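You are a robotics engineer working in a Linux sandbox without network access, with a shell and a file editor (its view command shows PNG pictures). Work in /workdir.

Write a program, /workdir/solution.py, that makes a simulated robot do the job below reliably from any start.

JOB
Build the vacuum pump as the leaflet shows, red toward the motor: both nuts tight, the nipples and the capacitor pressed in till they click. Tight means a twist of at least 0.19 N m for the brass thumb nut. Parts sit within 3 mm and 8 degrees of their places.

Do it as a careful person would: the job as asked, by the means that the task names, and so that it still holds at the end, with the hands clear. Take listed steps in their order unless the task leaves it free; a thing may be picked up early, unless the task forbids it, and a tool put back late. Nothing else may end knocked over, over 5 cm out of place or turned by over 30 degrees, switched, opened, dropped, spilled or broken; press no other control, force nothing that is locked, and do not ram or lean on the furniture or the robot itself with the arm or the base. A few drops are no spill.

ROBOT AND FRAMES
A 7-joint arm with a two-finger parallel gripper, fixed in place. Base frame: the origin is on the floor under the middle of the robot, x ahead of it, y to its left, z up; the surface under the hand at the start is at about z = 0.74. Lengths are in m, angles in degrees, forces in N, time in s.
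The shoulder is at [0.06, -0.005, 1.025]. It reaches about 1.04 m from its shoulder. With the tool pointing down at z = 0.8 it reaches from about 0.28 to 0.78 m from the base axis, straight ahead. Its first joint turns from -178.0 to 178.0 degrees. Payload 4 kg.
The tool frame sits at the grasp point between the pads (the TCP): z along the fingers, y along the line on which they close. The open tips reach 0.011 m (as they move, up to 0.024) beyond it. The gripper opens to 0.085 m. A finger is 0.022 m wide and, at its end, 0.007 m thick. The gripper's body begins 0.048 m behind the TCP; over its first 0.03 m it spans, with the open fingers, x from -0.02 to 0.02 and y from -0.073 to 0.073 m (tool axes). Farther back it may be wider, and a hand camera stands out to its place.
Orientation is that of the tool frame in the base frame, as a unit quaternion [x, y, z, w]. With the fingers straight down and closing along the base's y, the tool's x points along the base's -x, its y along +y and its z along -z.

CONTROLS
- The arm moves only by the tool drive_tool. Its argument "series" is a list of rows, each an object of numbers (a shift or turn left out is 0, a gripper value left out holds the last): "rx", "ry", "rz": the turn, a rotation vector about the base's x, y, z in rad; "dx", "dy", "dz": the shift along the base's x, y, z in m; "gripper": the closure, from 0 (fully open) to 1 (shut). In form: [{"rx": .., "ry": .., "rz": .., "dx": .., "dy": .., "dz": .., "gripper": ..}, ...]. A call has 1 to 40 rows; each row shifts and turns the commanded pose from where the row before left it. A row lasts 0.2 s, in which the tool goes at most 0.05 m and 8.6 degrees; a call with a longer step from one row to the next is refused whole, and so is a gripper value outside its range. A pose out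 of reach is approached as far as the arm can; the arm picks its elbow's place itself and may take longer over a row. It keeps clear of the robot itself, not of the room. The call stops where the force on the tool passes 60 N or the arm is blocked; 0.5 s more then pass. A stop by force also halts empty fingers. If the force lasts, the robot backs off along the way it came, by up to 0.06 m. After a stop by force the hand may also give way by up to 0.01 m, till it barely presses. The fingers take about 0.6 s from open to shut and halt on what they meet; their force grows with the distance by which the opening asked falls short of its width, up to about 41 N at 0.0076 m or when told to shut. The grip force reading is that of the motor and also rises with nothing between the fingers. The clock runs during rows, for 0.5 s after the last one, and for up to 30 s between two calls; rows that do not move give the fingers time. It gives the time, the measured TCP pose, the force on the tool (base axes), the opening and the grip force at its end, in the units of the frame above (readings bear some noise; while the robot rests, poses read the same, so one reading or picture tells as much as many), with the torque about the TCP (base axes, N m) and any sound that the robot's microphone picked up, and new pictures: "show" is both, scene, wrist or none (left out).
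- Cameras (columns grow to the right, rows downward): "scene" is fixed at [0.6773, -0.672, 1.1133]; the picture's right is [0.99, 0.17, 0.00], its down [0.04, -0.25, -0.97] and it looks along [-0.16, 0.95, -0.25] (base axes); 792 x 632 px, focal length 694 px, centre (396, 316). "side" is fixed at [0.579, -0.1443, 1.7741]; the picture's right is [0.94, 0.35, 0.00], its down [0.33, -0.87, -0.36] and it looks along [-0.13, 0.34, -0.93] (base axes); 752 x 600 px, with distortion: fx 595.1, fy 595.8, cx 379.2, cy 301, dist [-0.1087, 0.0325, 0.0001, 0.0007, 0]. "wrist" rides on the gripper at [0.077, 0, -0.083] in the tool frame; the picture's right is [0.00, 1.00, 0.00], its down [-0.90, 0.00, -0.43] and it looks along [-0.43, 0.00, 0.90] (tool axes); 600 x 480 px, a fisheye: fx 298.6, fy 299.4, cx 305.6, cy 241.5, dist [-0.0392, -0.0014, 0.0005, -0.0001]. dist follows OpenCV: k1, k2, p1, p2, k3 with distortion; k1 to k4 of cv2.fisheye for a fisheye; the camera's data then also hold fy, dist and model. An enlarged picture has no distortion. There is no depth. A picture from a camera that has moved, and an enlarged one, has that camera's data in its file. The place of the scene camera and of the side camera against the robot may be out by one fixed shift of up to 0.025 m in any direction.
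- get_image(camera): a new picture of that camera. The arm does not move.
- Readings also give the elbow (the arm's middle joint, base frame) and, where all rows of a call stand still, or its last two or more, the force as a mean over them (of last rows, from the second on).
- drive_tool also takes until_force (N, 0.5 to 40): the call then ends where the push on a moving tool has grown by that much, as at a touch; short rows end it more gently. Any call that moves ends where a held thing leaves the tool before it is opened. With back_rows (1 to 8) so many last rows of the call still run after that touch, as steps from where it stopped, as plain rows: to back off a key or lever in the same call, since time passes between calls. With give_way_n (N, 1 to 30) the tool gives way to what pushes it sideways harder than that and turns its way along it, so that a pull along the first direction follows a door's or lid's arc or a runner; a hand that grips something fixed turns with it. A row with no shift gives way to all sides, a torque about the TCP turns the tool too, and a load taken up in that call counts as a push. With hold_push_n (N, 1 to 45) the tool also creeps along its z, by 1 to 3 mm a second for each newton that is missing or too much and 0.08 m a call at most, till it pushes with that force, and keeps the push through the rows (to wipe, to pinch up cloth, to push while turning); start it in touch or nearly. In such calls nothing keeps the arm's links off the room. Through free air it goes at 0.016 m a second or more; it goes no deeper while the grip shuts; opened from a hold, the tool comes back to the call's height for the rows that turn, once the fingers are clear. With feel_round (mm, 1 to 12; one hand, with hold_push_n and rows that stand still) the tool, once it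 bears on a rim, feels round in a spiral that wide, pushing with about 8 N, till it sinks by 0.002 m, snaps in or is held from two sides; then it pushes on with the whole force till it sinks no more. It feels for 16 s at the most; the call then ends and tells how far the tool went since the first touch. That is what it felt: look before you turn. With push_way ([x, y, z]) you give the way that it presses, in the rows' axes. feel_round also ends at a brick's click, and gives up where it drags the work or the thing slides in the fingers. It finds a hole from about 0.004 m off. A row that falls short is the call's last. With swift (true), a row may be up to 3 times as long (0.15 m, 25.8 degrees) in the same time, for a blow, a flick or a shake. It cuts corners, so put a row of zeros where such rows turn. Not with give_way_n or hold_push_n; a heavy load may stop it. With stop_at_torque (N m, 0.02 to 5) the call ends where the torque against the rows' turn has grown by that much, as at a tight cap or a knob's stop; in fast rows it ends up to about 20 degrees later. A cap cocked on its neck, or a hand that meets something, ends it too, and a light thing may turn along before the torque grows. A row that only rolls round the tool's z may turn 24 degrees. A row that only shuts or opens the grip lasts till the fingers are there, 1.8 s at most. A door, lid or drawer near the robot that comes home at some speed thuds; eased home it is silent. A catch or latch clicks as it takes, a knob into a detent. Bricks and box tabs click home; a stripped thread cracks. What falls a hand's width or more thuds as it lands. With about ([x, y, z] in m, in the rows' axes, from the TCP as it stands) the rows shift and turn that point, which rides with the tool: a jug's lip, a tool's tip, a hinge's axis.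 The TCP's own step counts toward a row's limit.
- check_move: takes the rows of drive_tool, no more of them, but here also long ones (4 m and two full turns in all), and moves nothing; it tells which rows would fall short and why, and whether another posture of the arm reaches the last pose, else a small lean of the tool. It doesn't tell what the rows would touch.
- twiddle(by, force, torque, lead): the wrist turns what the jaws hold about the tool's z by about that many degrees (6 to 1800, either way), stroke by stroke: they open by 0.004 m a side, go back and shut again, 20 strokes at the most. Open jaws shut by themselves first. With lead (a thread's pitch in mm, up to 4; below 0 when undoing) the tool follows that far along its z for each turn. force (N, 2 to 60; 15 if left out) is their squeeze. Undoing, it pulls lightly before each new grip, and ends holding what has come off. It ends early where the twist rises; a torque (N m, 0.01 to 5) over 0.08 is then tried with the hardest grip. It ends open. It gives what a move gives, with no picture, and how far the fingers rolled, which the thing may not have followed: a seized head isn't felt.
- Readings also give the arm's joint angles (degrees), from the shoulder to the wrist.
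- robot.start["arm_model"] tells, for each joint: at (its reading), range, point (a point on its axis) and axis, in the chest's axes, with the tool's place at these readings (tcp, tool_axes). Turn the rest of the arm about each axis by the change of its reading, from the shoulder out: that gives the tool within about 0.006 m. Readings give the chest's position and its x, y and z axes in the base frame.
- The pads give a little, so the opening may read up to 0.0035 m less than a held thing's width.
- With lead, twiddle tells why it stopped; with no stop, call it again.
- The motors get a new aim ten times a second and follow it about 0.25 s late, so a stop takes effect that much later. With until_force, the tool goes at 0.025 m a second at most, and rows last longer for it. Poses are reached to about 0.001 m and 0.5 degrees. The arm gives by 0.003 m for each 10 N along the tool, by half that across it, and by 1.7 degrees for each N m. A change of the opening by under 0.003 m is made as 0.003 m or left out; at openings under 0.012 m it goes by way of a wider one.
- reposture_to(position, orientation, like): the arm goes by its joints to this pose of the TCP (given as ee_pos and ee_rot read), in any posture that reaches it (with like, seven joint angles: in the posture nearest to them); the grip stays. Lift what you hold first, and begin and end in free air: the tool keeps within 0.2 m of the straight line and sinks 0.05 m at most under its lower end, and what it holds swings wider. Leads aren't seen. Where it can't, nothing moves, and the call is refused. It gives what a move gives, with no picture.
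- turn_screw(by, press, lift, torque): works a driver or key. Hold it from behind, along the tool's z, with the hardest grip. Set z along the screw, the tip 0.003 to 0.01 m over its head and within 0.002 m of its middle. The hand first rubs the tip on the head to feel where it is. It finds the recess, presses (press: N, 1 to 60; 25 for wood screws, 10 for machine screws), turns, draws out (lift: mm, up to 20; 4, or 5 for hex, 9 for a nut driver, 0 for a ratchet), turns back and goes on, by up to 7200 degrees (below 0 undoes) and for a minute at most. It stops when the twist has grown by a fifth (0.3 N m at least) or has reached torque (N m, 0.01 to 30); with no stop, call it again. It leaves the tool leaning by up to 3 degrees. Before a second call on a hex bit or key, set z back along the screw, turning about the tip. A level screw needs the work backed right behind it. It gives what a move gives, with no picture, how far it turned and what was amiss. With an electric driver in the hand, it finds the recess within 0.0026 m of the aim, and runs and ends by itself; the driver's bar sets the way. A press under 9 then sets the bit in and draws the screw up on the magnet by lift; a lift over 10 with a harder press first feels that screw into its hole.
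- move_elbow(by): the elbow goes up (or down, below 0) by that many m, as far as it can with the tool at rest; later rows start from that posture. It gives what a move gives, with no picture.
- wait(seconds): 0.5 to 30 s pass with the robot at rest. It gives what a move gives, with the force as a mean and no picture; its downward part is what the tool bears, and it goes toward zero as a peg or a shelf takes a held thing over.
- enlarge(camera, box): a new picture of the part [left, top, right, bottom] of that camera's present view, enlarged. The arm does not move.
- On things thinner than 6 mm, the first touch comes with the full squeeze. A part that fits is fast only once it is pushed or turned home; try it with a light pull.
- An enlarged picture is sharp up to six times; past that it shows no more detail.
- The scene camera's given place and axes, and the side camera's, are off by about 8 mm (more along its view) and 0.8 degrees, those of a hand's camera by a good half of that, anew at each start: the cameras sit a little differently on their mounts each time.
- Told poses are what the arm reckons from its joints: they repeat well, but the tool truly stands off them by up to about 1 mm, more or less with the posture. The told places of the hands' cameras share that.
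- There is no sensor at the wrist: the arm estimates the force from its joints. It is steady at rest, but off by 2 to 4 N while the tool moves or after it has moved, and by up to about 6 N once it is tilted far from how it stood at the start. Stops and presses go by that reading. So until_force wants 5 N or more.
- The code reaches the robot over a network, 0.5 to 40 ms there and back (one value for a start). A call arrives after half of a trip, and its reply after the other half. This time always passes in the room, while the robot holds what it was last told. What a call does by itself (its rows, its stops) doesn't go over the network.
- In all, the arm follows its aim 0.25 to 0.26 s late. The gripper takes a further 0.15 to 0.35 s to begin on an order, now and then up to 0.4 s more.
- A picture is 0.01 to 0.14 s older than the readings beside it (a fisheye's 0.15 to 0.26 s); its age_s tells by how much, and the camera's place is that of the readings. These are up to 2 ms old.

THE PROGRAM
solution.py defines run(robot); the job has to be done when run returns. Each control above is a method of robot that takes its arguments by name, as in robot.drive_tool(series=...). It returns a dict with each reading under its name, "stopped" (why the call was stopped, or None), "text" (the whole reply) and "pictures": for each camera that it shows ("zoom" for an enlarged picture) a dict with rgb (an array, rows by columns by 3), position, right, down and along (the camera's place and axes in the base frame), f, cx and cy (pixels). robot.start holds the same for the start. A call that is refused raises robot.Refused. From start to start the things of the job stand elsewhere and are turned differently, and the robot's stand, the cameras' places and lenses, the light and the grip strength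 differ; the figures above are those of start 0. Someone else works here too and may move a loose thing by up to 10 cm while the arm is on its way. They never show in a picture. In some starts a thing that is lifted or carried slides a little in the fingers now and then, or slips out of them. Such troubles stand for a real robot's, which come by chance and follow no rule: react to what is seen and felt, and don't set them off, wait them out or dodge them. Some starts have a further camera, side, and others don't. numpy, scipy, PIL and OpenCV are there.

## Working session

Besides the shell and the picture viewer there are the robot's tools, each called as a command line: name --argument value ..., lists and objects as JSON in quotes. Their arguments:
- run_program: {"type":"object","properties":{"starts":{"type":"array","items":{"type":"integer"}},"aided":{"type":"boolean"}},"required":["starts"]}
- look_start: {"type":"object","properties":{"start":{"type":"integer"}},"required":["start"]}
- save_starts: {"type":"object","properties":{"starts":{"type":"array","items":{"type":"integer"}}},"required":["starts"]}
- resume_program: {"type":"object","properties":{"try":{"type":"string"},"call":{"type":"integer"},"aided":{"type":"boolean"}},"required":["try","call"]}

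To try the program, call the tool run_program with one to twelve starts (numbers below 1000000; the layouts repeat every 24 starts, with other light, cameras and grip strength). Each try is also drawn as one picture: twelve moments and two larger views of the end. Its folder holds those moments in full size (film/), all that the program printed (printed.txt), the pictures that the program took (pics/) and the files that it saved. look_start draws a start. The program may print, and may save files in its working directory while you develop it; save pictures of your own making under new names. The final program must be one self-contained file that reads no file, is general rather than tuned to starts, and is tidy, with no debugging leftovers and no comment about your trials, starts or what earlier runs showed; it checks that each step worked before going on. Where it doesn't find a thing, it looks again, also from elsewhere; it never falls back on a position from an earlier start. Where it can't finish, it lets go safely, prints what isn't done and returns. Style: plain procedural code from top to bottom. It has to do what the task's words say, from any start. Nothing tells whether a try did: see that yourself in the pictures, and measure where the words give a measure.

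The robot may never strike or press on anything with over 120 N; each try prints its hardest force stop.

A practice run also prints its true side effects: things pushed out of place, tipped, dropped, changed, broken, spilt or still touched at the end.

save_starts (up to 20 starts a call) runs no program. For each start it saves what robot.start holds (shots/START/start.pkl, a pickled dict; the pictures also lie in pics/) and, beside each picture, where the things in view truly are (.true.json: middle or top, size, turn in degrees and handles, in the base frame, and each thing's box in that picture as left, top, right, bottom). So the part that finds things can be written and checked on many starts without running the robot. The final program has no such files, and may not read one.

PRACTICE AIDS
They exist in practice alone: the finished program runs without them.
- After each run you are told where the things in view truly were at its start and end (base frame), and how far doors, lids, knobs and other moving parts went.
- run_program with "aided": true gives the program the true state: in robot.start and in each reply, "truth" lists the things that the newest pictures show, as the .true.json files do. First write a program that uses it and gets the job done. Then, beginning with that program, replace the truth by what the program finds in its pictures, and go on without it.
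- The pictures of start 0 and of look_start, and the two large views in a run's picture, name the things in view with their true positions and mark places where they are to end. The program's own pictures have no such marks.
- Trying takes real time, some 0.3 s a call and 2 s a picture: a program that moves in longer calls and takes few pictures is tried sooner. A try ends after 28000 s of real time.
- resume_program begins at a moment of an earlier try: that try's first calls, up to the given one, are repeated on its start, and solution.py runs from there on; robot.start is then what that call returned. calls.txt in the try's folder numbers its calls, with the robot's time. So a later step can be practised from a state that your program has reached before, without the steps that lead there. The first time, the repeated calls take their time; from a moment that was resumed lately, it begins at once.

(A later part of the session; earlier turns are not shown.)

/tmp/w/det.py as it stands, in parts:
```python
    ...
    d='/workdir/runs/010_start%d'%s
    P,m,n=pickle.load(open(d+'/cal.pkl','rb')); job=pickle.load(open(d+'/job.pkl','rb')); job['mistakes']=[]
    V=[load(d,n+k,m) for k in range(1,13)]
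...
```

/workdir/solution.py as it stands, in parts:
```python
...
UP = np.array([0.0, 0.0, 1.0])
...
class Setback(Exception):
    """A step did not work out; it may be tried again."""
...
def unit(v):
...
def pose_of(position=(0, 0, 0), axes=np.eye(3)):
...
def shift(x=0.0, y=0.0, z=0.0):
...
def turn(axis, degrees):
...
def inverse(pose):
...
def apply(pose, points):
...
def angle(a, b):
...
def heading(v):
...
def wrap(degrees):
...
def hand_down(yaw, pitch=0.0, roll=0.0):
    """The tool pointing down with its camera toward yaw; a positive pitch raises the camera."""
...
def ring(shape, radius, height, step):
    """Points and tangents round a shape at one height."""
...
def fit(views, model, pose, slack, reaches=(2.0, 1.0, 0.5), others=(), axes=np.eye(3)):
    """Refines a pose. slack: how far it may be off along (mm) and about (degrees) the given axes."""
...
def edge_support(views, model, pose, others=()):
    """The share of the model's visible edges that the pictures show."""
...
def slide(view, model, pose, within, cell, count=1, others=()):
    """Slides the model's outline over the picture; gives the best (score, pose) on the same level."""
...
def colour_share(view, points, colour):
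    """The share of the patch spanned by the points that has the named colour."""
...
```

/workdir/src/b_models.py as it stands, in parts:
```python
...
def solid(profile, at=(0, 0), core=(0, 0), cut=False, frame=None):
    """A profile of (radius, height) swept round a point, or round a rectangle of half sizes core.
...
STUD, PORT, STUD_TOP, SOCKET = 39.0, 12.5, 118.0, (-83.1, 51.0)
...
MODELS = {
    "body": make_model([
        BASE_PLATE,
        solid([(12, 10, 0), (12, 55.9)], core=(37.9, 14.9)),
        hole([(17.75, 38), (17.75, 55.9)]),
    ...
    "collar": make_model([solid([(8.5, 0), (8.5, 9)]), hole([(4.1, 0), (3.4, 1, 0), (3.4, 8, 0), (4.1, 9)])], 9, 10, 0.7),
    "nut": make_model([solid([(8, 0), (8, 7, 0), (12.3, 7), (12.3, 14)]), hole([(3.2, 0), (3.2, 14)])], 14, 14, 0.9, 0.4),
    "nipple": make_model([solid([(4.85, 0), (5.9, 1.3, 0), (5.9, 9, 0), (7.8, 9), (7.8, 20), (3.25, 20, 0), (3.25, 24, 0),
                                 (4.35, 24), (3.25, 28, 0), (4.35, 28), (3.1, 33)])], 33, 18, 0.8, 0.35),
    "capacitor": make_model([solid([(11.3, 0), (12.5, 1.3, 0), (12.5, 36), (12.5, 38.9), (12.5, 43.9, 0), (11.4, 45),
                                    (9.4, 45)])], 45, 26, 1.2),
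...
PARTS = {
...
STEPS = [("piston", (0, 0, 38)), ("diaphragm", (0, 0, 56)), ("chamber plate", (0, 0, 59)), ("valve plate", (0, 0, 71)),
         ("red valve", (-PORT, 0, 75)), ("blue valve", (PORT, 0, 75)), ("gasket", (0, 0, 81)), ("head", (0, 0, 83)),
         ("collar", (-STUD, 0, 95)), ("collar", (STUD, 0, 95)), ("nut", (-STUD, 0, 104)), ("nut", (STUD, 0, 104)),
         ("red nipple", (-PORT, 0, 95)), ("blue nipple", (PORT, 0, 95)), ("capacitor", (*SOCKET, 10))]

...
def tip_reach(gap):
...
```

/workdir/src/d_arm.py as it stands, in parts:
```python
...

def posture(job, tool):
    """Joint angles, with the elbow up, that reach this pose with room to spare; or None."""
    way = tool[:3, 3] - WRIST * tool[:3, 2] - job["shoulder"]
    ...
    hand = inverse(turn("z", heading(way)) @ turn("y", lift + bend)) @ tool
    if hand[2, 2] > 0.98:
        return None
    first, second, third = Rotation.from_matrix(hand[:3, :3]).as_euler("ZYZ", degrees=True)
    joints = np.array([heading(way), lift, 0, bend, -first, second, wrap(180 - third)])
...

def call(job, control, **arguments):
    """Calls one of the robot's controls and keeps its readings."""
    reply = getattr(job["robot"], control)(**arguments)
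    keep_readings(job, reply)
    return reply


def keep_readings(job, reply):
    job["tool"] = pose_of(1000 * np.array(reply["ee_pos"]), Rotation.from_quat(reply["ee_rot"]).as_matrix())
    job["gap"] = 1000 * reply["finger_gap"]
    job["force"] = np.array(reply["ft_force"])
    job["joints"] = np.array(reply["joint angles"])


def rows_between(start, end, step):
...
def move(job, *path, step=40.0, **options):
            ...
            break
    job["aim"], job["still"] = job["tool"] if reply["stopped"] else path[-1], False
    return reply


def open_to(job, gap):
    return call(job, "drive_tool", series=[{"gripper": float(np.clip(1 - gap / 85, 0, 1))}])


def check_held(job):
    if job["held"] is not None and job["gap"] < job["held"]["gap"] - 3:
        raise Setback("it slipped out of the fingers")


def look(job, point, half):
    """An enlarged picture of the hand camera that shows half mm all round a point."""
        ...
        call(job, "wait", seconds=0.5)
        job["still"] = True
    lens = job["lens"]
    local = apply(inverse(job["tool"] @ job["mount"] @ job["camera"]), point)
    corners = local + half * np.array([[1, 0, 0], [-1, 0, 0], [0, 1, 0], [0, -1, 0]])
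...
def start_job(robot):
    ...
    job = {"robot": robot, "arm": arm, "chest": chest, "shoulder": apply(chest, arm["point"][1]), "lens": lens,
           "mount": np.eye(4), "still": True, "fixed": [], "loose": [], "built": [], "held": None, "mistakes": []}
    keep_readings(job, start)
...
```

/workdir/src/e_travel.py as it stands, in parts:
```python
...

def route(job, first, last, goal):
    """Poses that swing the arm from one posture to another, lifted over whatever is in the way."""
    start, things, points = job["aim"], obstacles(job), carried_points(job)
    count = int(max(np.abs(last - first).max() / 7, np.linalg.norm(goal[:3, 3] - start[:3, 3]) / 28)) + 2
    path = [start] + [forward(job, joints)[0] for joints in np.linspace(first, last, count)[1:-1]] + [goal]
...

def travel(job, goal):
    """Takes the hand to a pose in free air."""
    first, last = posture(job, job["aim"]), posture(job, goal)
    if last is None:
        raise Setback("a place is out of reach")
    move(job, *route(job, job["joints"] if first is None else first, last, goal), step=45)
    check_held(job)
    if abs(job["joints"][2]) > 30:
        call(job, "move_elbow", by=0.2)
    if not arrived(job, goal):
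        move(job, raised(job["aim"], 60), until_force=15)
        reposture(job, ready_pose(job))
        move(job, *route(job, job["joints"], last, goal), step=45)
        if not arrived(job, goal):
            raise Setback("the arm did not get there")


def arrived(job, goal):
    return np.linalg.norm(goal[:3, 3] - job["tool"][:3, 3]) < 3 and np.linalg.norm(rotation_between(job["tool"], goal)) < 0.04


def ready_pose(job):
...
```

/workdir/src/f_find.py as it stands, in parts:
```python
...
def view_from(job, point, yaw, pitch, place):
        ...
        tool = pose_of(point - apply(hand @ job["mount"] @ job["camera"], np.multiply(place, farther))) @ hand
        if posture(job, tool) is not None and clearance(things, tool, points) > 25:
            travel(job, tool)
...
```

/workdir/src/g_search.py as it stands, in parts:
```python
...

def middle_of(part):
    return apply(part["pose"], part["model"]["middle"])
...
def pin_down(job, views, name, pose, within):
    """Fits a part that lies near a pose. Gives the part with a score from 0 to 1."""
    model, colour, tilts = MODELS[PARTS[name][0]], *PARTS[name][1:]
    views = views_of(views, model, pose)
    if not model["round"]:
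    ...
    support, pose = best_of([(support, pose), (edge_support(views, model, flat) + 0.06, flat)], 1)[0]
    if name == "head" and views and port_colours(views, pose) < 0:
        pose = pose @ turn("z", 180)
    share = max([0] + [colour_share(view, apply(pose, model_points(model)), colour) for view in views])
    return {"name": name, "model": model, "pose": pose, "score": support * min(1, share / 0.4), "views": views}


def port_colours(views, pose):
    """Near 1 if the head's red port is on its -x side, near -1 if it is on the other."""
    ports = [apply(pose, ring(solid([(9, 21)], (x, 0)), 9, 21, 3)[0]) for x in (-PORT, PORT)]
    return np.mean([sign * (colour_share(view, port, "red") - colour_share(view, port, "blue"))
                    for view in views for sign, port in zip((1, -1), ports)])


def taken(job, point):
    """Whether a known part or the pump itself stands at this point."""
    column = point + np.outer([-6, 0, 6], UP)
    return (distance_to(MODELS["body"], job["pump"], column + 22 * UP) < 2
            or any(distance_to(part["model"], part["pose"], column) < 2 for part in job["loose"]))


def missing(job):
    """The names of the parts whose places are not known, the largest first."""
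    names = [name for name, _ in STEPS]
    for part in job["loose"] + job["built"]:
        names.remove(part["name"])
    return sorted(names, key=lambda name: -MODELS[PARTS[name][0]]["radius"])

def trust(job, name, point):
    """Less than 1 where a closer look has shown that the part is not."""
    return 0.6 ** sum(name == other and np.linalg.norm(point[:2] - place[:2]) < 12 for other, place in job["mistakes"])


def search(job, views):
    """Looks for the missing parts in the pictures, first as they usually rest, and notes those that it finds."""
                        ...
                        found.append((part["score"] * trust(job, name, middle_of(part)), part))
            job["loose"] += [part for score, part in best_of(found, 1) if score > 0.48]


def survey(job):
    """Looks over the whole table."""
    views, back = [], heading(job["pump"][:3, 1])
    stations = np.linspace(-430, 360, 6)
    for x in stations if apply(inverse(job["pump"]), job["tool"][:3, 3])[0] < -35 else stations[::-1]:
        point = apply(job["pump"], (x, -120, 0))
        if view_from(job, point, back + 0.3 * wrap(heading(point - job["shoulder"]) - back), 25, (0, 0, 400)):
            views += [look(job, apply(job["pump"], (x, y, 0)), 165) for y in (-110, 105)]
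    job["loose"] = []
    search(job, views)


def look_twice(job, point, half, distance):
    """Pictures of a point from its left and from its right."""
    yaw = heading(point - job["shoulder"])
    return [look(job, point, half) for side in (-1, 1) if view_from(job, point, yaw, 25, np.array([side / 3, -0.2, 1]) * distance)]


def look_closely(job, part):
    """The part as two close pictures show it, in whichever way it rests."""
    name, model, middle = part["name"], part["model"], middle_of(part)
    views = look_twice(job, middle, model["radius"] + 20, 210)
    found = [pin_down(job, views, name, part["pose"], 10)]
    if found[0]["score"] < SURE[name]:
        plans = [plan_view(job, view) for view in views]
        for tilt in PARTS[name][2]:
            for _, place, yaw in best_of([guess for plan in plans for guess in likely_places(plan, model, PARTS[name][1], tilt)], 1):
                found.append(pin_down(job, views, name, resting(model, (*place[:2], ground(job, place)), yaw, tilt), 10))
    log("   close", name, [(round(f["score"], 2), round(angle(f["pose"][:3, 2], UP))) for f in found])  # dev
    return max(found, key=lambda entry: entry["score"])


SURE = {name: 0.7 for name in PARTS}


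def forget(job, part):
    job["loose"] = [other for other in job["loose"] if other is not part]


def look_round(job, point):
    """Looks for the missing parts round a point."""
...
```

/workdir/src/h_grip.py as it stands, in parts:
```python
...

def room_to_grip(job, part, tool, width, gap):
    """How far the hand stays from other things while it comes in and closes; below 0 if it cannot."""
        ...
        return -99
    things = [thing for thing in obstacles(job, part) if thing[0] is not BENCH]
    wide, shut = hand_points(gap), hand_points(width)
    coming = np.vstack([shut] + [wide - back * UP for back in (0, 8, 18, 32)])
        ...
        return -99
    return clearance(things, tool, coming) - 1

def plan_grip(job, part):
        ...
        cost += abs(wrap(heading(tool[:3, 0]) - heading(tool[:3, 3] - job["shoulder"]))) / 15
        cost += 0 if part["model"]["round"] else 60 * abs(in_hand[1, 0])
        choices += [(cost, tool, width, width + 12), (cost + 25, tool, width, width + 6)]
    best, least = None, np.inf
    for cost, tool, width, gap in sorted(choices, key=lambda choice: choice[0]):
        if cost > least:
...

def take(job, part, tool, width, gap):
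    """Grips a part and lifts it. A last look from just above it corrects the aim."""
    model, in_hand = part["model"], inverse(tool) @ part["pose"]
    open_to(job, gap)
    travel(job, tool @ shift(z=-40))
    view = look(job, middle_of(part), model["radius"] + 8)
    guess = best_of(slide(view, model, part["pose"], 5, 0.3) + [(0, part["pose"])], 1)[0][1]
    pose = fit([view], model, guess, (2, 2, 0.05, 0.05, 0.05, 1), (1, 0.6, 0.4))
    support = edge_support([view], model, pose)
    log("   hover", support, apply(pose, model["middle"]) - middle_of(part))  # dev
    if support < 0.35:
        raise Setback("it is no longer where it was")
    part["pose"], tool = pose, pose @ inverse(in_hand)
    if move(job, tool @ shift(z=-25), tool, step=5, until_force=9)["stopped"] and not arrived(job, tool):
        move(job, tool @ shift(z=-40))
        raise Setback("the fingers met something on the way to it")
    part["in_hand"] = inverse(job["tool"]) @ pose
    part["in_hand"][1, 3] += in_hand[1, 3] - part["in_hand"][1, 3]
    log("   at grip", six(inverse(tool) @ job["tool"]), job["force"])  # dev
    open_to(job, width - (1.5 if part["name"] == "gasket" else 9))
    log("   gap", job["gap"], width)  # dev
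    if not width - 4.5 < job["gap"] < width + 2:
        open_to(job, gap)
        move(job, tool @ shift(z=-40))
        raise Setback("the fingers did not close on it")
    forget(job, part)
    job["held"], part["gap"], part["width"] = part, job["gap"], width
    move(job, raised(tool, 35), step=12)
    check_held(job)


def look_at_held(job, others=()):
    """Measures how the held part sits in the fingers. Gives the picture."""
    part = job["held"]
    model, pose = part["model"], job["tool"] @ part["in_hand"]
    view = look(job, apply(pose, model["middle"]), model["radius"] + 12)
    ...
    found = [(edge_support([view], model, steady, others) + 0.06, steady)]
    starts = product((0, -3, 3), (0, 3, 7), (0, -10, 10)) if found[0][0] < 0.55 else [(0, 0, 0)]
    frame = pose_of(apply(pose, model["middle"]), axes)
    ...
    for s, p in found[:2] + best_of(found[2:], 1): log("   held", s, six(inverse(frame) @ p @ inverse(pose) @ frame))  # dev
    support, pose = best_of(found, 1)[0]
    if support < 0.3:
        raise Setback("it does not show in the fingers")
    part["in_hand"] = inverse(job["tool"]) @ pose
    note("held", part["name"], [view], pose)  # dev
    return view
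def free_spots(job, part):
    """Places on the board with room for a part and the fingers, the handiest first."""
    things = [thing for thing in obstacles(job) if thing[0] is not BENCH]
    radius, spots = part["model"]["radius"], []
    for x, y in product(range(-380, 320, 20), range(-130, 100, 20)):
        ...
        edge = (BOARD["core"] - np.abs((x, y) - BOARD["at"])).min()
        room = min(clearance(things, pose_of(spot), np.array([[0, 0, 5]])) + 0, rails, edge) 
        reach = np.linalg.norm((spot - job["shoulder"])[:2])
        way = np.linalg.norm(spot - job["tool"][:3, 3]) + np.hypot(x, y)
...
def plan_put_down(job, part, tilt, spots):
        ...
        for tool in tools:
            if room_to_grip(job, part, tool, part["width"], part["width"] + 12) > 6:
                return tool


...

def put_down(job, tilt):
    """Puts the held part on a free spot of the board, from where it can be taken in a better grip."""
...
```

```bash
cd /workdir && cp -r src /tmp/w/src_ctx2 && python3 - <<'EOF'
import re
def sub(f,a,b):
    s=open(f).read(); assert s.count(a)==1,(f,a,s.count(a)); open(f,'w').write(s.replace(a,b))
f='src/b_models.py'
sub(f,'(8, 7, 0), (12.3, 7), (12.3, 14)','(8, 4, 0), (12.3, 4), (12.3, 14)')
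sub(f,'(11.3, 0), (12.5, 1.3, 0), (12.5, 36)','(11.3, 0), (12.5, 1.3), (12.5, 36)')
sub(f,'''("red valve", (-PORT, 0, 75)), ("blue valve", (PORT, 0, 75)), ("gasket", (0, 0, 81)), ("head", (0, 0, 83)),
         ("collar", (-STUD, 0, 95)), ("collar", (STUD, 0, 95)), ("nut", (-STUD, 0, 104)), ("nut", (STUD, 0, 104)),
         ("red nipple", (-PORT, 0, 95)), ("blue nipple", (PORT, 0, 95)), ("capacitor", (*SOCKET, 10))]''',
'''("red valve", (-PORT, 0, 74.5)), ("blue valve", (PORT, 0, 74.5)), ("gasket", (0, 0, 81)), ("head", (0, 0, 83)),
         ("collar", (-STUD, 0, 96)), ("collar", (STUD, 0, 96)), ("nut", (-STUD, 0, 105)), ("nut", (STUD, 0, 105)),
         ("red nipple", (-PORT, 0, 96.5)), ("blue nipple", (PORT, 0, 96.5)), ("capacitor", (*SOCKET, 12))]''')

f='src/d_arm.py'
sub(f,'''def posture(job, tool):
    """Joint angles, with the elbow up, that reach this pose with room to spare; or None."""''','''def posture(job, tool, least_bend=18):
    """Joint angles, with the elbow up and the wrist bent down, that reach this pose with room to spare; or None."""''')
sub(f,'''    if hand[2, 2] > 0.98:
        return None
''','''    if angle(hand[:3, 2], UP) < least_bend or hand[0, 2] < -0.1:
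        return None
''')
sub(f,'''    reply = getattr(job["robot"], control)(**arguments)
    keep_readings(job, reply)
    return reply
''','''    try:
        reply = getattr(job["robot"], control)(**arguments)
    except job["robot"].Refused as refusal:
        raise Setback(f"the robot refused a move: {refusal}") from refusal
    keep_readings(job, reply)
    return reply
''')
sub(f,'''    job["joints"] = np.array(reply["joint angles"])
''','''    job["joints"] = np.array(reply["joint angles"])
    job["clicked"] |= any(sound in str(reply.get("heard")) for sound in ("snap", "click"))
''')
sub(f,'''    job["aim"], job["still"] = job["tool"] if reply["stopped"] else path[-1], False
    return reply
''','''    job["aim"], job["still"] = job["tool"] if reply["stopped"] else path[-1], False
    check_held(job)
    return reply


def feel_to(job, goal, force=7, step=3.0):
    """Goes slowly to a pose, or until it meets something. Gives how far it stays short."""
    way = unit(goal[:3, 3] - job["aim"][:3, 3])
    stopped = move(job, goal, step=step, until_force=force)["stopped"]
    short = (goal[:3, 3] - job["tool"][:3, 3]) @ way
    if stopped:
        job["aim"] = pose_of(-short * way) @ goal
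    return short
''')
sub(f,'''    if job["held"] is not None and job["gap"] < job["held"]["gap"] - 3:
        raise Setback("it slipped out of the fingers")
''','''    if job["held"] is not None and job["gap"] < job["held"]["least gap"]:
        job["held"] = None
        raise Setback("it slipped out of the fingers")
''')
sub(f,'''        job["still"] = True
    lens''','''        job["still"] = True
        check_held(job)
    lens''')
sub(f,'''"mount": np.eye(4), "still": True, "fixed": [], "loose": [], "built": [], "held": None, "mistakes": []}''',
'''"mount": np.eye(4), "still": True, "clicked": False, "fixed": [], "loose": [], "built": [], "held": None,
           "surveys": 0, "false finds": [], "failed grips": []}''')

f='src/e_travel.py'
s=open(f).read(); i=s.index('def travel('); j=s.index('def arrived(')
s=s[:i]+'''def travel(job, goal):
    """Takes the hand to a pose in free air. If the arm has wound itself up, it starts afresh from high above."""
    for _ in range(3):
        stopped = move(job, *route(job, goal), step=45)["stopped"]
        if abs(job["joints"][2]) > 30:
            call(job, "move_elbow", by=0.2)
        if stopped or job["joints"][5] < 0:
            log("   UNWIND", job["joints"], posture(job, goal))  # dev
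            move(job, raised(job["aim"], 60), until_force=15)
            move(job, *route(job, ready_pose(job)), step=45)
            reposture(job, ready_pose(job))
        elif arrived(job, goal):
            return
        else:
            log("   OFF", six(inverse(goal) @ job["tool"]), job["joints"])  # dev
            job["aim"] = job["tool"]
    raise Setback("the arm did not get there")


'''+s[j:]
open(f,'w').write(s)
sub(f,'''def route(job, first, last, goal):
    """Poses that swing the arm from one posture to another, lifted over whatever is in the way."""
    start, things, points = job["aim"], obstacles(job), carried_points(job)
''','''def route(job, goal):
    """Poses that swing the arm by its joints to the goal, lifted over whatever is in the way."""
    start, things, points = job["aim"], obstacles(job), carried_points(job)
    first, last = posture(job, start), posture(job, goal)
    if last is None:
        raise Setback("a place is out of reach")
    first = job["joints"] if first is None else first
''')

f='src/f_find.py'
sub(f,'if posture(job, tool) is not None and','if posture(job, tool, 32) is not None and')

f='src/g_search.py'
sub(f,'''    if name == "head" and views and port_colours(views, pose) < 0:
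        pose = pose @ turn("z", 180)
    share = max([0] + [colour_share(view, apply(pose, model_points(model)), colour) for view in views])
    return {"name": name, "model": model, "pose": pose, "score": support * min(1, share / 0.4), "views": views}
''','''    if name == "head" and views and port_colours(views, pose) < 0:
        pose = pose @ turn("z", 180)
    if model is MODELS["valve"] and dot_on_top(views, pose) < 0:
        pose = turned(model, pose, turn("x", 180))
    return make_part(name, pose, support, views)


def make_part(name, pose, support, views):
    """A part as the pictures show it; its score counts its edges and its colour."""
    model = model_of(name)
    share = max([0] + [colour_share(view, apply(pose, model_points(model)), PARTS[name][1]) for view in views])
    part = {"name": name, "model": model, "pose": pose, "score": support * min(1, share / 0.4)}
    part["views"] = views  # dev
    return part


def dot_on_top(views, pose):
    """Above 0 if the valve's dark dot is on the end that the pose has on top."""
    votes = 0
    for view, (height, sign) in product(views, [(15, 1), (0, -1)]):
        dot = apply(pose, ring(solid([(2, height)]), 2, height, 1)[0])
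        if angle(sign * pose[:3, 2], view["camera"][:3, 3] - dot[0]) < 72:
            votes += sign * (colour_share(view, dot, "grey") - 0.2)
    return votes
''')
sub(f,'''def middle_of(part):''','''def model_of(name):
    return MODELS[PARTS[name][0]]


def middle_of(part):''')
sub(f,'''    model, colour, tilts = MODELS[PARTS[name][0]], *PARTS[name][1:]
    views = views_of''','''    model, tilts = model_of(name), PARTS[name][2]
    views = views_of''')
sub(f,'''            model, colour, tilts = MODELS[PARTS[name][0]], *PARTS[name][1:]''','''            model, (_, colour, tilts) = model_of(name), PARTS[name]''')
sub(f,'-MODELS[PARTS[name][0]]["radius"]','-model_of(name)["radius"]')
sub(f,'job["mistakes"])\n\n\ndef search(job, views):','job["false finds"])\n\n\ndef search(job, views, least=0.45):')
sub(f,'if score > 0.48]','if score > least]')
s=open(f).read(); i=s.index('def survey(')
s=s[:i]+'''def survey(job):
    """Looks over the whole table, each time from other places."""
    views, back = [], heading(job["pump"][:3, 1])
    aside, spin, least = [(0, 0, 0.45), (60, 30, 0.38), (-60, -30, 0.3)][job["surveys"] % 3]
    stations = np.linspace(-430, 360, 6) + aside
    for x in stations if apply(inverse(job["pump"]), job["tool"][:3, 3])[0] < -35 else stations[::-1]:
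        point = apply(job["pump"], (x, -120, 0))
        if view_from(job, point, back + spin + 0.3 * wrap(heading(point - job["shoulder"]) - back), 25, (0, 0, 400)):
            views += [look(job, apply(job["pump"], (x, y, 0)), 165) for y in (-110, 105)]
    job["loose"], job["surveys"] = [], job["surveys"] + 1
    search(job, views, least)
    log(" SURVEY", missing(job), [round(part["score"], 2) for part in job["loose"]])  # dev


def look_twice(job, point, half, distance):
    """Pictures of a point from its left and from its right."""
    yaw = heading(point - job["shoulder"])
    return [look(job, point, half) for side in (-1, 1) if view_from(job, point, yaw, 25, np.array([side / 3, -0.2, 1]) * distance)]


def look_closely(job, part):
    """The part as two close pictures show it, in whichever way it rests."""
    name, model, middle = part["name"], part["model"], middle_of(part)
    views = look_twice(job, middle, model["radius"] + 20, 210)
    found = [pin_down(job, views, name, part["pose"], 10)]
    if found[0]["score"] < 0.75:
        plans = [plan_view(job, view) for view in views]
        for tilt in PARTS[name][2]:
            for _, place, yaw in best_of([guess for plan in plans for guess in likely_places(plan, model, PARTS[name][1], tilt)], 1):
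                found.append(pin_down(job, views, name, resting(model, (*place[:2], ground(job, place)), yaw, tilt), 10))
    log("   close", name, [(round(f["score"], 2), round(angle(f["pose"][:3, 2], UP))) for f in found])  # dev
    note("found", name, views, max(found, key=lambda entry: entry["score"])["pose"])  # dev
    return max(found, key=lambda entry: entry["score"])


def forget(job, part):
    job["loose"] = [other for other in job["loose"] if other is not part]


def look_round(job, point):
    """Looks for the missing parts round a point."""
    search(job, look_twice(job, np.r_[point[:2], job["pump"][2, 3]], 150, 340))
    log(" ROUND", missing(job))  # dev


def confirm(job, part, least):
    """Measures how a known part lies now. If it has gone, looks round for it and gives None."""
    seen = look_closely(job, part)
    forget(job, part)
    if seen["score"] > least:
        job["loose"].append(seen)
        return seen
    if seen["score"] < 0.45:
        job["false finds"].append((part["name"], middle_of(part)))
    look_round(job, middle_of(part))
    return None


def nearest(parts, point):
    return sorted(parts, key=lambda part: np.linalg.norm(middle_of(part) - point))


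def locate(job, name):
    """Finds a loose part of this name."""
    for least in (0.65, 0.58, 0.5, 0.45, 0.45):
        if not any(part["name"] == name for part in job["loose"]):
            survey(job)
        known = nearest([part for part in job["loose"] if part["name"] == name], job["tool"][:3, 3])
        if not known:
            break
        part = confirm(job, known[0], least)
        if part is not None:
            return part
    raise Setback("it is nowhere to be seen")


'''
open(f,'w').write(s)

f='src/h_grip.py'
sub(f,'''        cost += 0 if part["model"]["round"] else 60 * abs(in_hand[1, 0])
''','''        cost += 0 if part["model"]["round"] else 60 * abs(in_hand[1, 0])
        cost += 70 * sum(np.linalg.norm(tool[:3, 3] - other[:3, 3]) < 8 and abs(tool[:3, 1] @ other[:3, 1]) > 0.9
                         and angle(tool[:3, 2], other[:3, 2]) < 5 for other in job["failed grips"])
''')
s=open(f).read(); i=s.index('def take('); j=s.index('def look_at_held(')
s=s[:i]+'''def take(job, part, tool, width, gap):
    """Grips a part and lifts it. A last look from just above it corrects the aim."""
    model, in_hand = part["model"], inverse(tool) @ part["pose"]
    open_to(job, gap)
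    travel(job, tool @ shift(z=-40))
    view = look(job, middle_of(part), model["radius"] + 8)
    guess = best_of(slide(view, model, part["pose"], 5, 0.3) + [(0, part["pose"])], 1)[0][1]
    pose = fit([view], model, guess, (2, 2, 0.05, 0.05, 0.05, 1), (1, 0.6, 0.4))
    score = make_part(part["name"], pose, edge_support([view], model, pose), [view])["score"]
    log("   hover", score, apply(pose, model["middle"]) - middle_of(part))  # dev
    note("hover", part["name"], [view], pose)  # dev
    if score < 0.5 * part["score"]:
        job["failed grips"].append(tool)
        raise Setback("it is no longer where it was")
    part["pose"], tool = pose, pose @ inverse(in_hand)
    move(job, tool @ shift(z=-30))
    short = feel_to(job, tool, 9, 5)
    log("   at grip", six(inverse(tool) @ job["tool"]), job["force"])  # dev
    part["in_hand"] = inverse(job["tool"]) @ pose
    part["in_hand"][1, 3] = in_hand[1, 3]
    asked = width - (1.5 if part["name"] == "gasket" else 9)
    if short < 3.5:
        open_to(job, asked)
    log("   gap", job["gap"], width)  # dev
    if not (width + asked) / 2 < job["gap"] < width + 2.5:
        job["failed grips"].append(tool)
        open_to(job, gap)
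        move(job, tool @ shift(z=-40))
        raise Setback("the fingers did not get round it")
    forget(job, part)
    job["held"], part["width"], part["least gap"] = part, width, (job["gap"] + asked) / 2
    move(job, raised(tool, 35), step=12)


'''+s[j:]
open(f,'w').write(s)
sub(f,'''    """Measures how the held part sits in the fingers. Gives the picture."""''','''    """Measures how the held part sits in the fingers, in which it may have slid. Gives the picture."""''')
sub(f,'''    support, pose = best_of(found, 1)[0]
    if support < 0.3:
        raise Setback("it does not show in the fingers")
    part["in_hand"] = inverse(job["tool"]) @ pose
''','''    part["score"], pose = best_of(found, 1)[0]
    if part["score"] > 0.4:
        part["in_hand"] = inverse(job["tool"]) @ pose
''')
sub(f,'if found[0][0] < 0.55 else','if found[0][0] < 0.7 else')
sub(f,'''np.array([[0, 0, 5]])) + 0, rails, edge) \n''','''np.array([[0, 0, 5]])), rails, edge)\n''')
sub(f,'''    things = [thing for thing in obstacles(job) if thing[0] is not BENCH]
    radius, spots''','''    things = things_on_bench(job)
    radius, spots''')
sub(f,'''    things = [thing for thing in obstacles(job, part) if thing[0] is not BENCH]
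    wide, shut''','''    wide, shut''')
sub(f,'return clearance(things, tool, coming) - 1','return clearance(things_on_bench(job, part), tool, coming) - 1')
sub(f,'def room_to_grip(','''def things_on_bench(job, without=None):
    return [thing for thing in obstacles(job, without) if thing[0] is not BENCH]


def room_to_grip(''')
sub(f,'''            if room_to_grip(job, part, tool, part["width"], part["width"] + 12) > 6:
                return tool
''','''            if (clearance(things_on_bench(job), tool @ in_hand, model_points(model)) > 12
                    and room_to_grip(job, part, tool, part["width"], part["width"] + 12) > 6):
                return tool
    return None
''')
s=open(f).read(); i=s.index('def put_down(')
s=s[:i]+'''def put_down(job):
    """Puts the held part on a free spot of the board, as near to upright as this grip allows."""
    part = job["held"]
    spots = free_spots(job, part)
    for measured in (False, True):
        tool = plan_put_down(job, part, next_rest(part["model"], part["in_hand"]) or 0, spots)
        if tool is None:
            raise Setback("there is no room to put it down")
        travel(job, raised(tool, 25))
        if not measured:
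            look_at_held(job)
    feel_to(job, raised(tool, -0.3), 8)
    log("   put down", six(inverse(job["pump"]) @ job["tool"] @ part["in_hand"]), job["force"])  # dev
    let_go(job, 12)
    job["loose"].append(part)
    move(job, job["aim"] @ shift(z=-40), step=15)


def make_room(job, part):
    """Takes away a neighbour that keeps the fingers from a part."""
    for other in nearest(job["loose"], middle_of(part))[1:5]:
        if clearance([(other["model"], other["pose"])], part["pose"], model_points(part["model"])) < 25:
            other = confirm(job, other, 0.55)
            grip = None if other is None else plan_grip(job, other)
            if other is None or plan_grip(job, part) is not None:
                return
            if grip is not None:
                log(" MAKE ROOM", other["name"])  # dev
                take(job, other, *grip)
                put_down(job)
                return
    raise Setback("the fingers cannot get at it")


def fetch(job, name):
    """Ends with a part of this name in the fingers, held so that it can go in."""
    for _ in range(6):
        part = locate(job, name)
        grip = plan_grip(job, part)
        if grip is None:
            make_room(job, part)
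            continue
        log(" take", name, np.round(apply(inverse(job["pump"]), middle_of(part))), "tilt", round(angle(part["pose"][:3, 2], UP)), "slant", round(angle(grip[0][:3, 2], -UP)), grip[1:])  # dev
        take(job, part, *grip)
        if next_rest(part["model"], part["in_hand"]) is None:
            return part
        put_down(job)
    raise Setback("it could not be set upright")


'''
open(f,'w').write(s)
EOF
cat > src/i_build.py <<'EOF'
# ---------------------------------------------------------------- putting parts in

# For each model: the part that takes it; how far above its place its foot enters that part;
# and how far above its place the fingers stop lowering it.
FITS = {"piston": ("body", 18, 7), "diaphragm": ("body", 62, 0), "chamber plate": ("body", 59, 0),
        "valve plate": ("body", 47, 0), "valve": ("valve plate", 6.5, 0), "gasket": ("body", 37, 3),
        "head": ("body", 35, 0), "collar": ("body", 22, 0), "nut": ("body", 13, 5.5), "nipple": ("head", 8, 0),
        "capacitor": ("body", 12.5, 5)}
CLICKING = ("nipple", "capacitor")


def built(job, without=None):
    """The pump as far as it is built, as (model, pose) pairs."""
    return [job["fixed"][0]] + [(part["model"], part["pose"]) for part in job["built"] if part is not without]


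def upright_hand(job, name, place):
    """The hand's turn over a place, in the pump's frame: it closes across the row of studs, or beside the motor."""
    hands = [hand_down(yaw) for yaw in ((90, 270) if name == "capacitor" else (0, 180))]
    outward = heading(apply(job["pump"], place) - job["shoulder"])
    return min(hands, key=lambda hand: abs(wrap(heading((job["pump"] @ hand)[:3, 0]) - outward)))


def tips_over(job, name, place, height, gap):
    """The tool pose that has the fingertips this high over a place."""
    return job["pump"] @ shift(*place) @ shift(z=height + tip_reach(gap)) @ upright_hand(job, name, place)


def seat_of(job, part, place):
    """The tool's pose, as seen from a place, in which the held part sits in that place."""
    yaw = heading((upright_hand(job, part["name"], place) @ part["in_hand"])[:3, 0])
    if not part["model"]["round"]:
        yaw = 0 if part["name"] == "head" else 180 * round(yaw / 180)
    return turn("z", yaw) @ inverse(part["in_hand"])


def sight_place(job, part, place):
    """Measures the held part and its place in the same pictures. Gives the pose of the place."""
    host = FITS[PARTS[part["name"]][0]][0]
    views = [look_at_held(job, built(job)), look(job, apply(job["pump"], (-25, 8, 60)), 105)]
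    if part["score"] < 0.4 or angle(part["in_hand"][:3, 2], -UP) > 20:
        raise Setback("it has turned in the fingers")
    held = [(part["model"], job["tool"] @ part["in_hand"])]
    pump = fit(views, MODELS["body"], job["pump"], (1, 1, 0.3, 0.05, 0.05, 0.1), (2, 1.2, 0.8, 0.5), built(job)[1:] + held)
    log("   pump", edge_support(views, MODELS["body"], pump, built(job)[1:] + held), six(inverse(job["pump"] @ shift(*place)) @ pump @ shift(*place)))  # dev
    note("pump", "body", views, pump, built(job)[1:] + held)  # dev
    if host == "body":
        return pump @ shift(*place)
    host = next(other for other in job["built"] if other["name"] == host)
    pose = fit(views, host["model"], pump @ inverse(job["pump"]) @ host["pose"], (1, 1, 0.05, 0.01, 0.01, 1),
               (1.5, 1, 0.6, 0.4), built(job, host) + held)
    log("   host", edge_support(views, host["model"], pose, built(job, host) + held), six(inverse(pump) @ pose))  # dev
    note("host", host["name"], views, pose, built(job, host) + held)  # dev
    return pose @ shift(*np.subtract(place, dict(STEPS)[host["name"]]))


def settle(job, tool):
    """Comes down onto a pose, again if the arm ends beside it. Gives the shift to add to further aims."""
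    trim = np.eye(4)
    move(job, tool, step=4)
    for _ in range(3):
        miss = (tool[:3, 3] - job["tool"][:3, 3]) * (1, 1, 0)
        log("   settle", six(inverse(tool) @ job["tool"]))  # dev
        if np.linalg.norm(miss) < 0.45:
            break
        trim = pose_of(0.8 * miss) @ trim
        move(job, raised(trim @ tool, 4), trim @ tool, step=4)
    return trim


def lower_in(job, part, place):
    """Lowers the held part into its place. Where it catches, it is lifted and aimed anew."""
    _, entry, rest = FITS[PARTS[part["name"]][0]]
    for aside in [(0, 0), (0, 0), (0.8, 0), (-0.8, 0), (0, 0.8), (0, -0.8)]:
        travel(job, raised(job["pump"] @ shift(*place) @ seat_of(job, part, place), entry + 10))
        goal = sight_place(job, part, place) @ shift(*aside)
        seat = goal @ seat_of(job, part, place)
        seat = settle(job, raised(seat, entry + 2)) @ seat
        for force in (7, 8):
            short = feel_to(job, raised(seat, rest - 0.5), force)
            log("   down", six(inverse(goal) @ job["tool"] @ part["in_hand"])[:3], job["force"])  # dev
            if short < 3.5:
                return
        move(job, raised(seat, entry + 10), step=8)
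    raise Setback("it does not go in")


def press_home(job):
    """Pushes along the fingers, harder each time, until a click is heard."""
    for push in (24, 35, 45):
        if not job["clicked"]:
            call(job, "drive_tool", series=[{}] * 5, hold_push_n=push)
            log("   press", push, job["tool"][2, 3] - job["pump"][2, 3], job["force"], job["clicked"])  # dev
    call(job, "drive_tool", series=[{}] * 3, hold_push_n=6)
    job["aim"] = job["tool"]


def put_in(job, part, place):
    """Puts the held part into its place and lets go of it."""
    lower_in(job, part, place)
    if PARTS[part["name"]][0] in CLICKING:
        press_home(job)
    let_go(job)
    move(job, raised(job["aim"], 30), step=10)


def inspect(job, name, place):
    """The part that stands in a place, with its height over that place; None if none shows there."""
    model, others, goal = model_of(name), built(job), job["pump"] @ shift(*place)
    entry = FITS[PARTS[name][0]][1]
    travel(job, tips_over(job, name, place, max(model["height"], entry) + 25, job["gap"]))
    view = look(job, apply(goal, model["middle"]), model["radius"] + 18)
    poses = [fit([view], model, raised(goal, z), (0.15, 0.15, 2, 0.3, 0.3, 1), (1.5, 1, 0.6, 0.4), others)
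             for z in np.arange(0, min(entry, 12), 2.5)]
    support, pose = best_of([(edge_support([view], model, pose, others), pose) for pose in poses], 1)[0]
    part = dict(make_part(name, pose, support, [view]), height=pose[2, 3] - goal[2, 3])
    log("   inspect", support, part["score"], six(inverse(goal) @ pose))  # dev
    note("seated", name, [view], pose, others)  # dev
    return part if part["score"] > 0.5 else None


def press_on(job, part, place):
    """Pushes a part down with the fingertips."""
    name, model = part["name"], part["model"]
    gap = 40 if not model["round"] else 8 if name == "collar" else 0
    open_to(job, gap)
    move(job, tips_over(job, name, place, part["height"] + model["height"] + 5, gap), step=15)
    feel_to(job, tips_over(job, name, place, model["height"] - 6 if model["round"] else 0, gap), 10)
    log("   pressed", job["tool"][2, 3] - tips_over(job, name, place, model["height"], gap)[2, 3], job["force"])  # dev
    if PARTS[name][0] in CLICKING:
        press_home(job)
    move(job, raised(job["aim"], 25), step=10)
    open_to(job, 40)


def tighten(job, part, place):
    """Runs a nut down its stud until the wrist feels a twist that is well over the one asked for."""
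    open_to(job, 36)
    tool = tips_over(job, "nut", place, part["height"] + 6, 24.5)
    tight, rolled = False, 0
    if feel_to(job, settle(job, raised(tool, 14)) @ tool, 9, 5) < 3.5:
        for _ in range(6):
            free = 360 * (part["height"] + 1.5) - rolled
            reply = call(job, "twiddle", by=float(np.clip(free, 300, 1800)), lead=1.0, torque=0.4 if free > -300 else 0.33)
            tight, rolled = "torque" in str(reply["stopped"]), rolled + reply["fingers rolled"]
            log("   twiddle", rolled, reply["stopped"], job["tool"][2, 3] - tool[2, 3], job["force"])  # dev
            if reply["stopped"]:
                break
            if SKIP_NUTS: tight = True; break  # dev
        job["aim"] = job["tool"]
    move(job, raised(job["aim"], 30), step=10)
    if not tight:
        raise Setback("it does not get tight")


def make_fast(job, part, place):
    """Brings a part that stands in its place all the way home, and checks it."""
    name = part["name"]
    unclicked = PARTS[name][0] in CLICKING and not job["clicked"]
    if name == "nut":
        if SKIP_NUTS: job["built"].append(part); return  # dev
        tighten(job, part, place)
        part = inspect(job, name, place)
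    elif unclicked or name == "piston" or part["height"] > 2.5:
        press_on(job, part, place)
        part = inspect(job, name, place)
    if part is None:
        raise Setback("it has left its place")
    if not job["clicked"] and (unclicked or part["height"] > 3):
        job["loose"] += [] if name == "nut" else [part]
        raise Setback("it does not go home")
    part["pose"] = shift(*part["pose"][:2, 3], job["pump"][2, 3] + place[2]) @ turn("z", heading(part["pose"][:3, 0]))
    job["built"].append(part)


def recover(job, name, place):
    """After a setback: empties the hand and looks for what it has lost. Gives the part if it stands in its place."""
    if job["held"] is not None:
        put_down(job)
    if name not in missing(job):
        return None
    below = job["tool"][:3, 3]
    move(job, raised(job["aim"], 30), until_force=15)
    open_to(job, 60)
    part = inspect(job, name, place) if np.linalg.norm((below - apply(job["pump"], place))[:2]) < 30 else None
    if part is None:
        look_round(job, below)
    return part


def build_step(job, name, place):
    """One step of the leaflet, tried again after each setback."""
    job["clicked"] = False
    for attempt in range(8):
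        try:
            part = recover(job, name, place) if attempt else None
            if part is None:
                put_in(job, fetch(job, name), place)
                part = inspect(job, name, place)
            if part is None:
                raise Setback("it does not show in its place")
            make_fast(job, part, place)
            return
        except Setback as setback:
            log(" SETBACK", name, setback)  # dev
            dump(job, "setback%d_%d" % (len(job["built"]), attempt))  # dev
            print(f"{name}: {setback}")
    raise Setback(f"the {name} could not be fitted")


def stand_clear(job):
    """Sets down what the hand still holds and takes the hand up, away from the pump."""
    for _ in range(3):
        try:
            if job["held"] is not None:
                put_down(job)
            travel(job, ready_pose(job))
            return
        except Setback as setback:
            print(f"Clearing the hand: {setback}")


def run(robot):
    job = start_job(robot)
    try:
        find_bench(job)
        log(six(job["pump"]), six(job["mount"]), six(inverse(job["pump"]) @ job["fixed"][2][1]))  # dev
        for name, place in STEPS:
            dump(job, "job%d" % len(job["built"])); log("STEP", len(job["built"]), name)  # dev
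            build_step(job, name, place)
    except Setback as setback:
        print(f"Stopped: {setback}.")
    stand_clear(job)
    left = [name for name, _ in STEPS[len(job["built"]):]]
    print("Not done: " + ", ".join(left) if left else "The pump is built.")
EOF
cat > dev/log.py <<'EOF'


# ======== dev logging
import pickle,time,os,sys,traceback
np.set_printoptions(suppress=True,linewidth=250,legacy='1.25')
_mv=make_view; _N=[0]; _T0=time.time(); _C0=time.process_time(); _CL=[0]; _J=[0]; SKIP_NUTS=False
def six(T): return np.round(np.r_[T[:3,3],np.degrees(Rotation.from_matrix(T[:3,:3]).as_rotvec())],2)
_print=print
def log(*a):
    with open('log.txt','a') as f: _print('[%.0f c%.0f v%d]'%(_CL[0],time.process_time()-_C0,_N[0]),*[np.round(x,2) if isinstance(x,(float,np.floating,np.ndarray)) else x for x in a],file=f)
def print(*a): log('PRINT',*a)
def make_view(picture,tool,gap,mount):
    v=_mv(picture,tool,gap,mount)
    _N[0]+=1; v['id']=_N[0]
    os.makedirs('v',exist_ok=True)
    p={k:x for k,x in picture.items() if k!='rgb'}; p['png']=cv2.imencode('.png',np.asarray(picture['rgb']),[cv2.IMWRITE_PNG_COMPRESSION,1])[1]
    p['joints']=_J[0]
    pickle.dump((p,tool,gap,mount),open('v/%03d.pkl'%_N[0],'wb'))
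    return v
_kr=keep_readings
def keep_readings(job,reply):
    _kr(job,reply); _CL[0]=reply['clock']; _J[0]=job['joints']
    if (reply.get('stopped') and 'as much as was asked' not in reply['stopped']) or reply.get('heard'): log('  STOP',reply.get('stopped'),'|',reply.get('heard'),job['force'])
    with open('replies.txt','a') as f: _print(reply.get('text'),'\n',file=f)
def dump(job,name):
    for p in job['loose']+job['built']+[job['held'] or {}]: p.pop('views',0)
    pickle.dump({k:v for k,v in job.items() if k not in('robot','lens')},open(name+'.pkl','wb'))
_NOTES=[]
def note(tag,name,views,pose,others=()):
    key=lambda m:[k for k in MODELS if MODELS[k] is m][0]
    _NOTES.append((tag,name,[v['id'] for v in views],pose.copy(),[(key(m),p) for m,p in others])); pickle.dump(_NOTES,open('notes.pkl','wb'))
_run=run
def run(robot):
    try: _run(robot)
    except Exception: log('CRASH',traceback.format_exc())
    log('END real %.0f'%(time.time()-_T0))
EOF
cat > dev/mk.sh <<'EOF'
cd /workdir; cat src/*.py dev/log.py > solution.py; [ "$1" = skip ] && echo 'SKIP_NUTS=True' >> solution.py; python3 -c "import solution"; python3 -m pyflakes solution.py 2>/dev/null | head
EOF
sh dev/mk.sh skip; du -sh runs/012_start4 runs; df -h /workdir | tail -1; python3 /tmp/w/det.py 1 2>&1 | tail -3
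```

```text
117M	runs/012_start4
646M	runs
/dev/vda        252G  2.3G   79G   3% /
    return 0.6 ** sum(name == other and np.linalg.norm(point[:2] - place[:2]) < 12 for other, place in job["false finds"])
                                                                                                       ~~~^^^^^^^^^^^^^^^
KeyError: 'false finds'
```

```bash
cd /workdir && sed -i "s/job\['mistakes'\]=\[\]/job['false finds']=[]; job['failed grips']=[]/" /tmp/w/det.py && python3 /tmp/w/det.py 1 2 8 11 2>&1 | tail -8
```

```text
start 1 11.2 ['red nipple']
piston 1.02 0.8 w14 | diaphra 0.94 t13/13 1.6 s15 w14 | chamber 0.92 1.5 w54 | valve p 0.90 1.1 w54 | red val 0.92 0.3 w15 | blue va 0.96 0.6 w15 | gasket 0.63 0.8 w54 | head 0.95 1.1 w54 | collar 0.89 1.3 w17 | collar 1.03 1.1 w17 | nut 0.90 t6/0 1.0 s6 w24 | nut 0.88 t12/0 1.7 s12 w24 | blue ni 0.63 t90/90 1.1 s45 w15+11 0 | capacit 0.83 t90/90 1.6 w25 90
start 2 9.4 []
piston 0.95 1.1 w14 | diaphra 0.99 1.0 w14 | chamber 0.90 t7/8 1.8 s27 w54 0 | valve p 0.93 t4/0 2.2 s8 w54 | red val 1.02 0.8 w15 | blue va 0.92 1.7 w15 | gasket 0.95 2.1 w54 | head 0.94 1.5 w54 | collar 0.93 1.9 w17 | collar 0.91 2.0 s14 w17 0 | nut 0.91 2.5 s24 w24 0 | nut 0.60 t22/24 3.1 s16 w24 3s | red nip 0.53 t90/90 2.0 w15+11 90 | blue ni 0.59 t89/90 1.6 w15+11 90 | capacit 0.82 t90/90 2.3 s45 w25 0
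start 8 10.0 []
piston 0.89 0.5 w14 | diaphra 0.80 t9/10 0.8 s25 w14 0 | chamber 1.00 0.7 w54 | valve p 1.01 0.7 w54 | red val 0.92 0.4 w15 | blue va 0.94 0.4 w15 | gasket 0.96 0.5 w54 | head 0.96 0.5 w54 | collar 0.95 0.3 w17 | collar 0.46 t24/90 7.9 s20 w17 0 2s | nut 0.87 t4/0 0.9 s4 w24 | nut 0.84 t16/0 2.1 s8 w24 | red nip 0.69 t90/90 0.9 w15+11 90 | blue ni 0.61 t90/90 1.0 s45 w15+11 0 | capacit 0.70 t90/90 0.3 s45 w25 0
start 11 8.6 []
piston 0.94 0.6 w14 | diaphra 1.01 1.1 w14 | chamber 0.98 1.1 w54 | valve p 0.86 1.0 w54 | red val 0.97 1.0 w15 | blue va 0.96 1.3 w15 | gasket 0.96 0.7 w54 | head 0.94 1.3 w54 | collar 0.93 0.8 w17 | collar 0.92 1.2 w17 | nut 0.87 0.6 w24 | nut 0.86 t10/0 2.1 s10 w24 | red nip 0.62 t90/90 1.0 w15+11 90 | blue ni 0.57 t90/90 0.4 w15+11 90 | capacit 0.67 t89/90 1.7 w25 90
```

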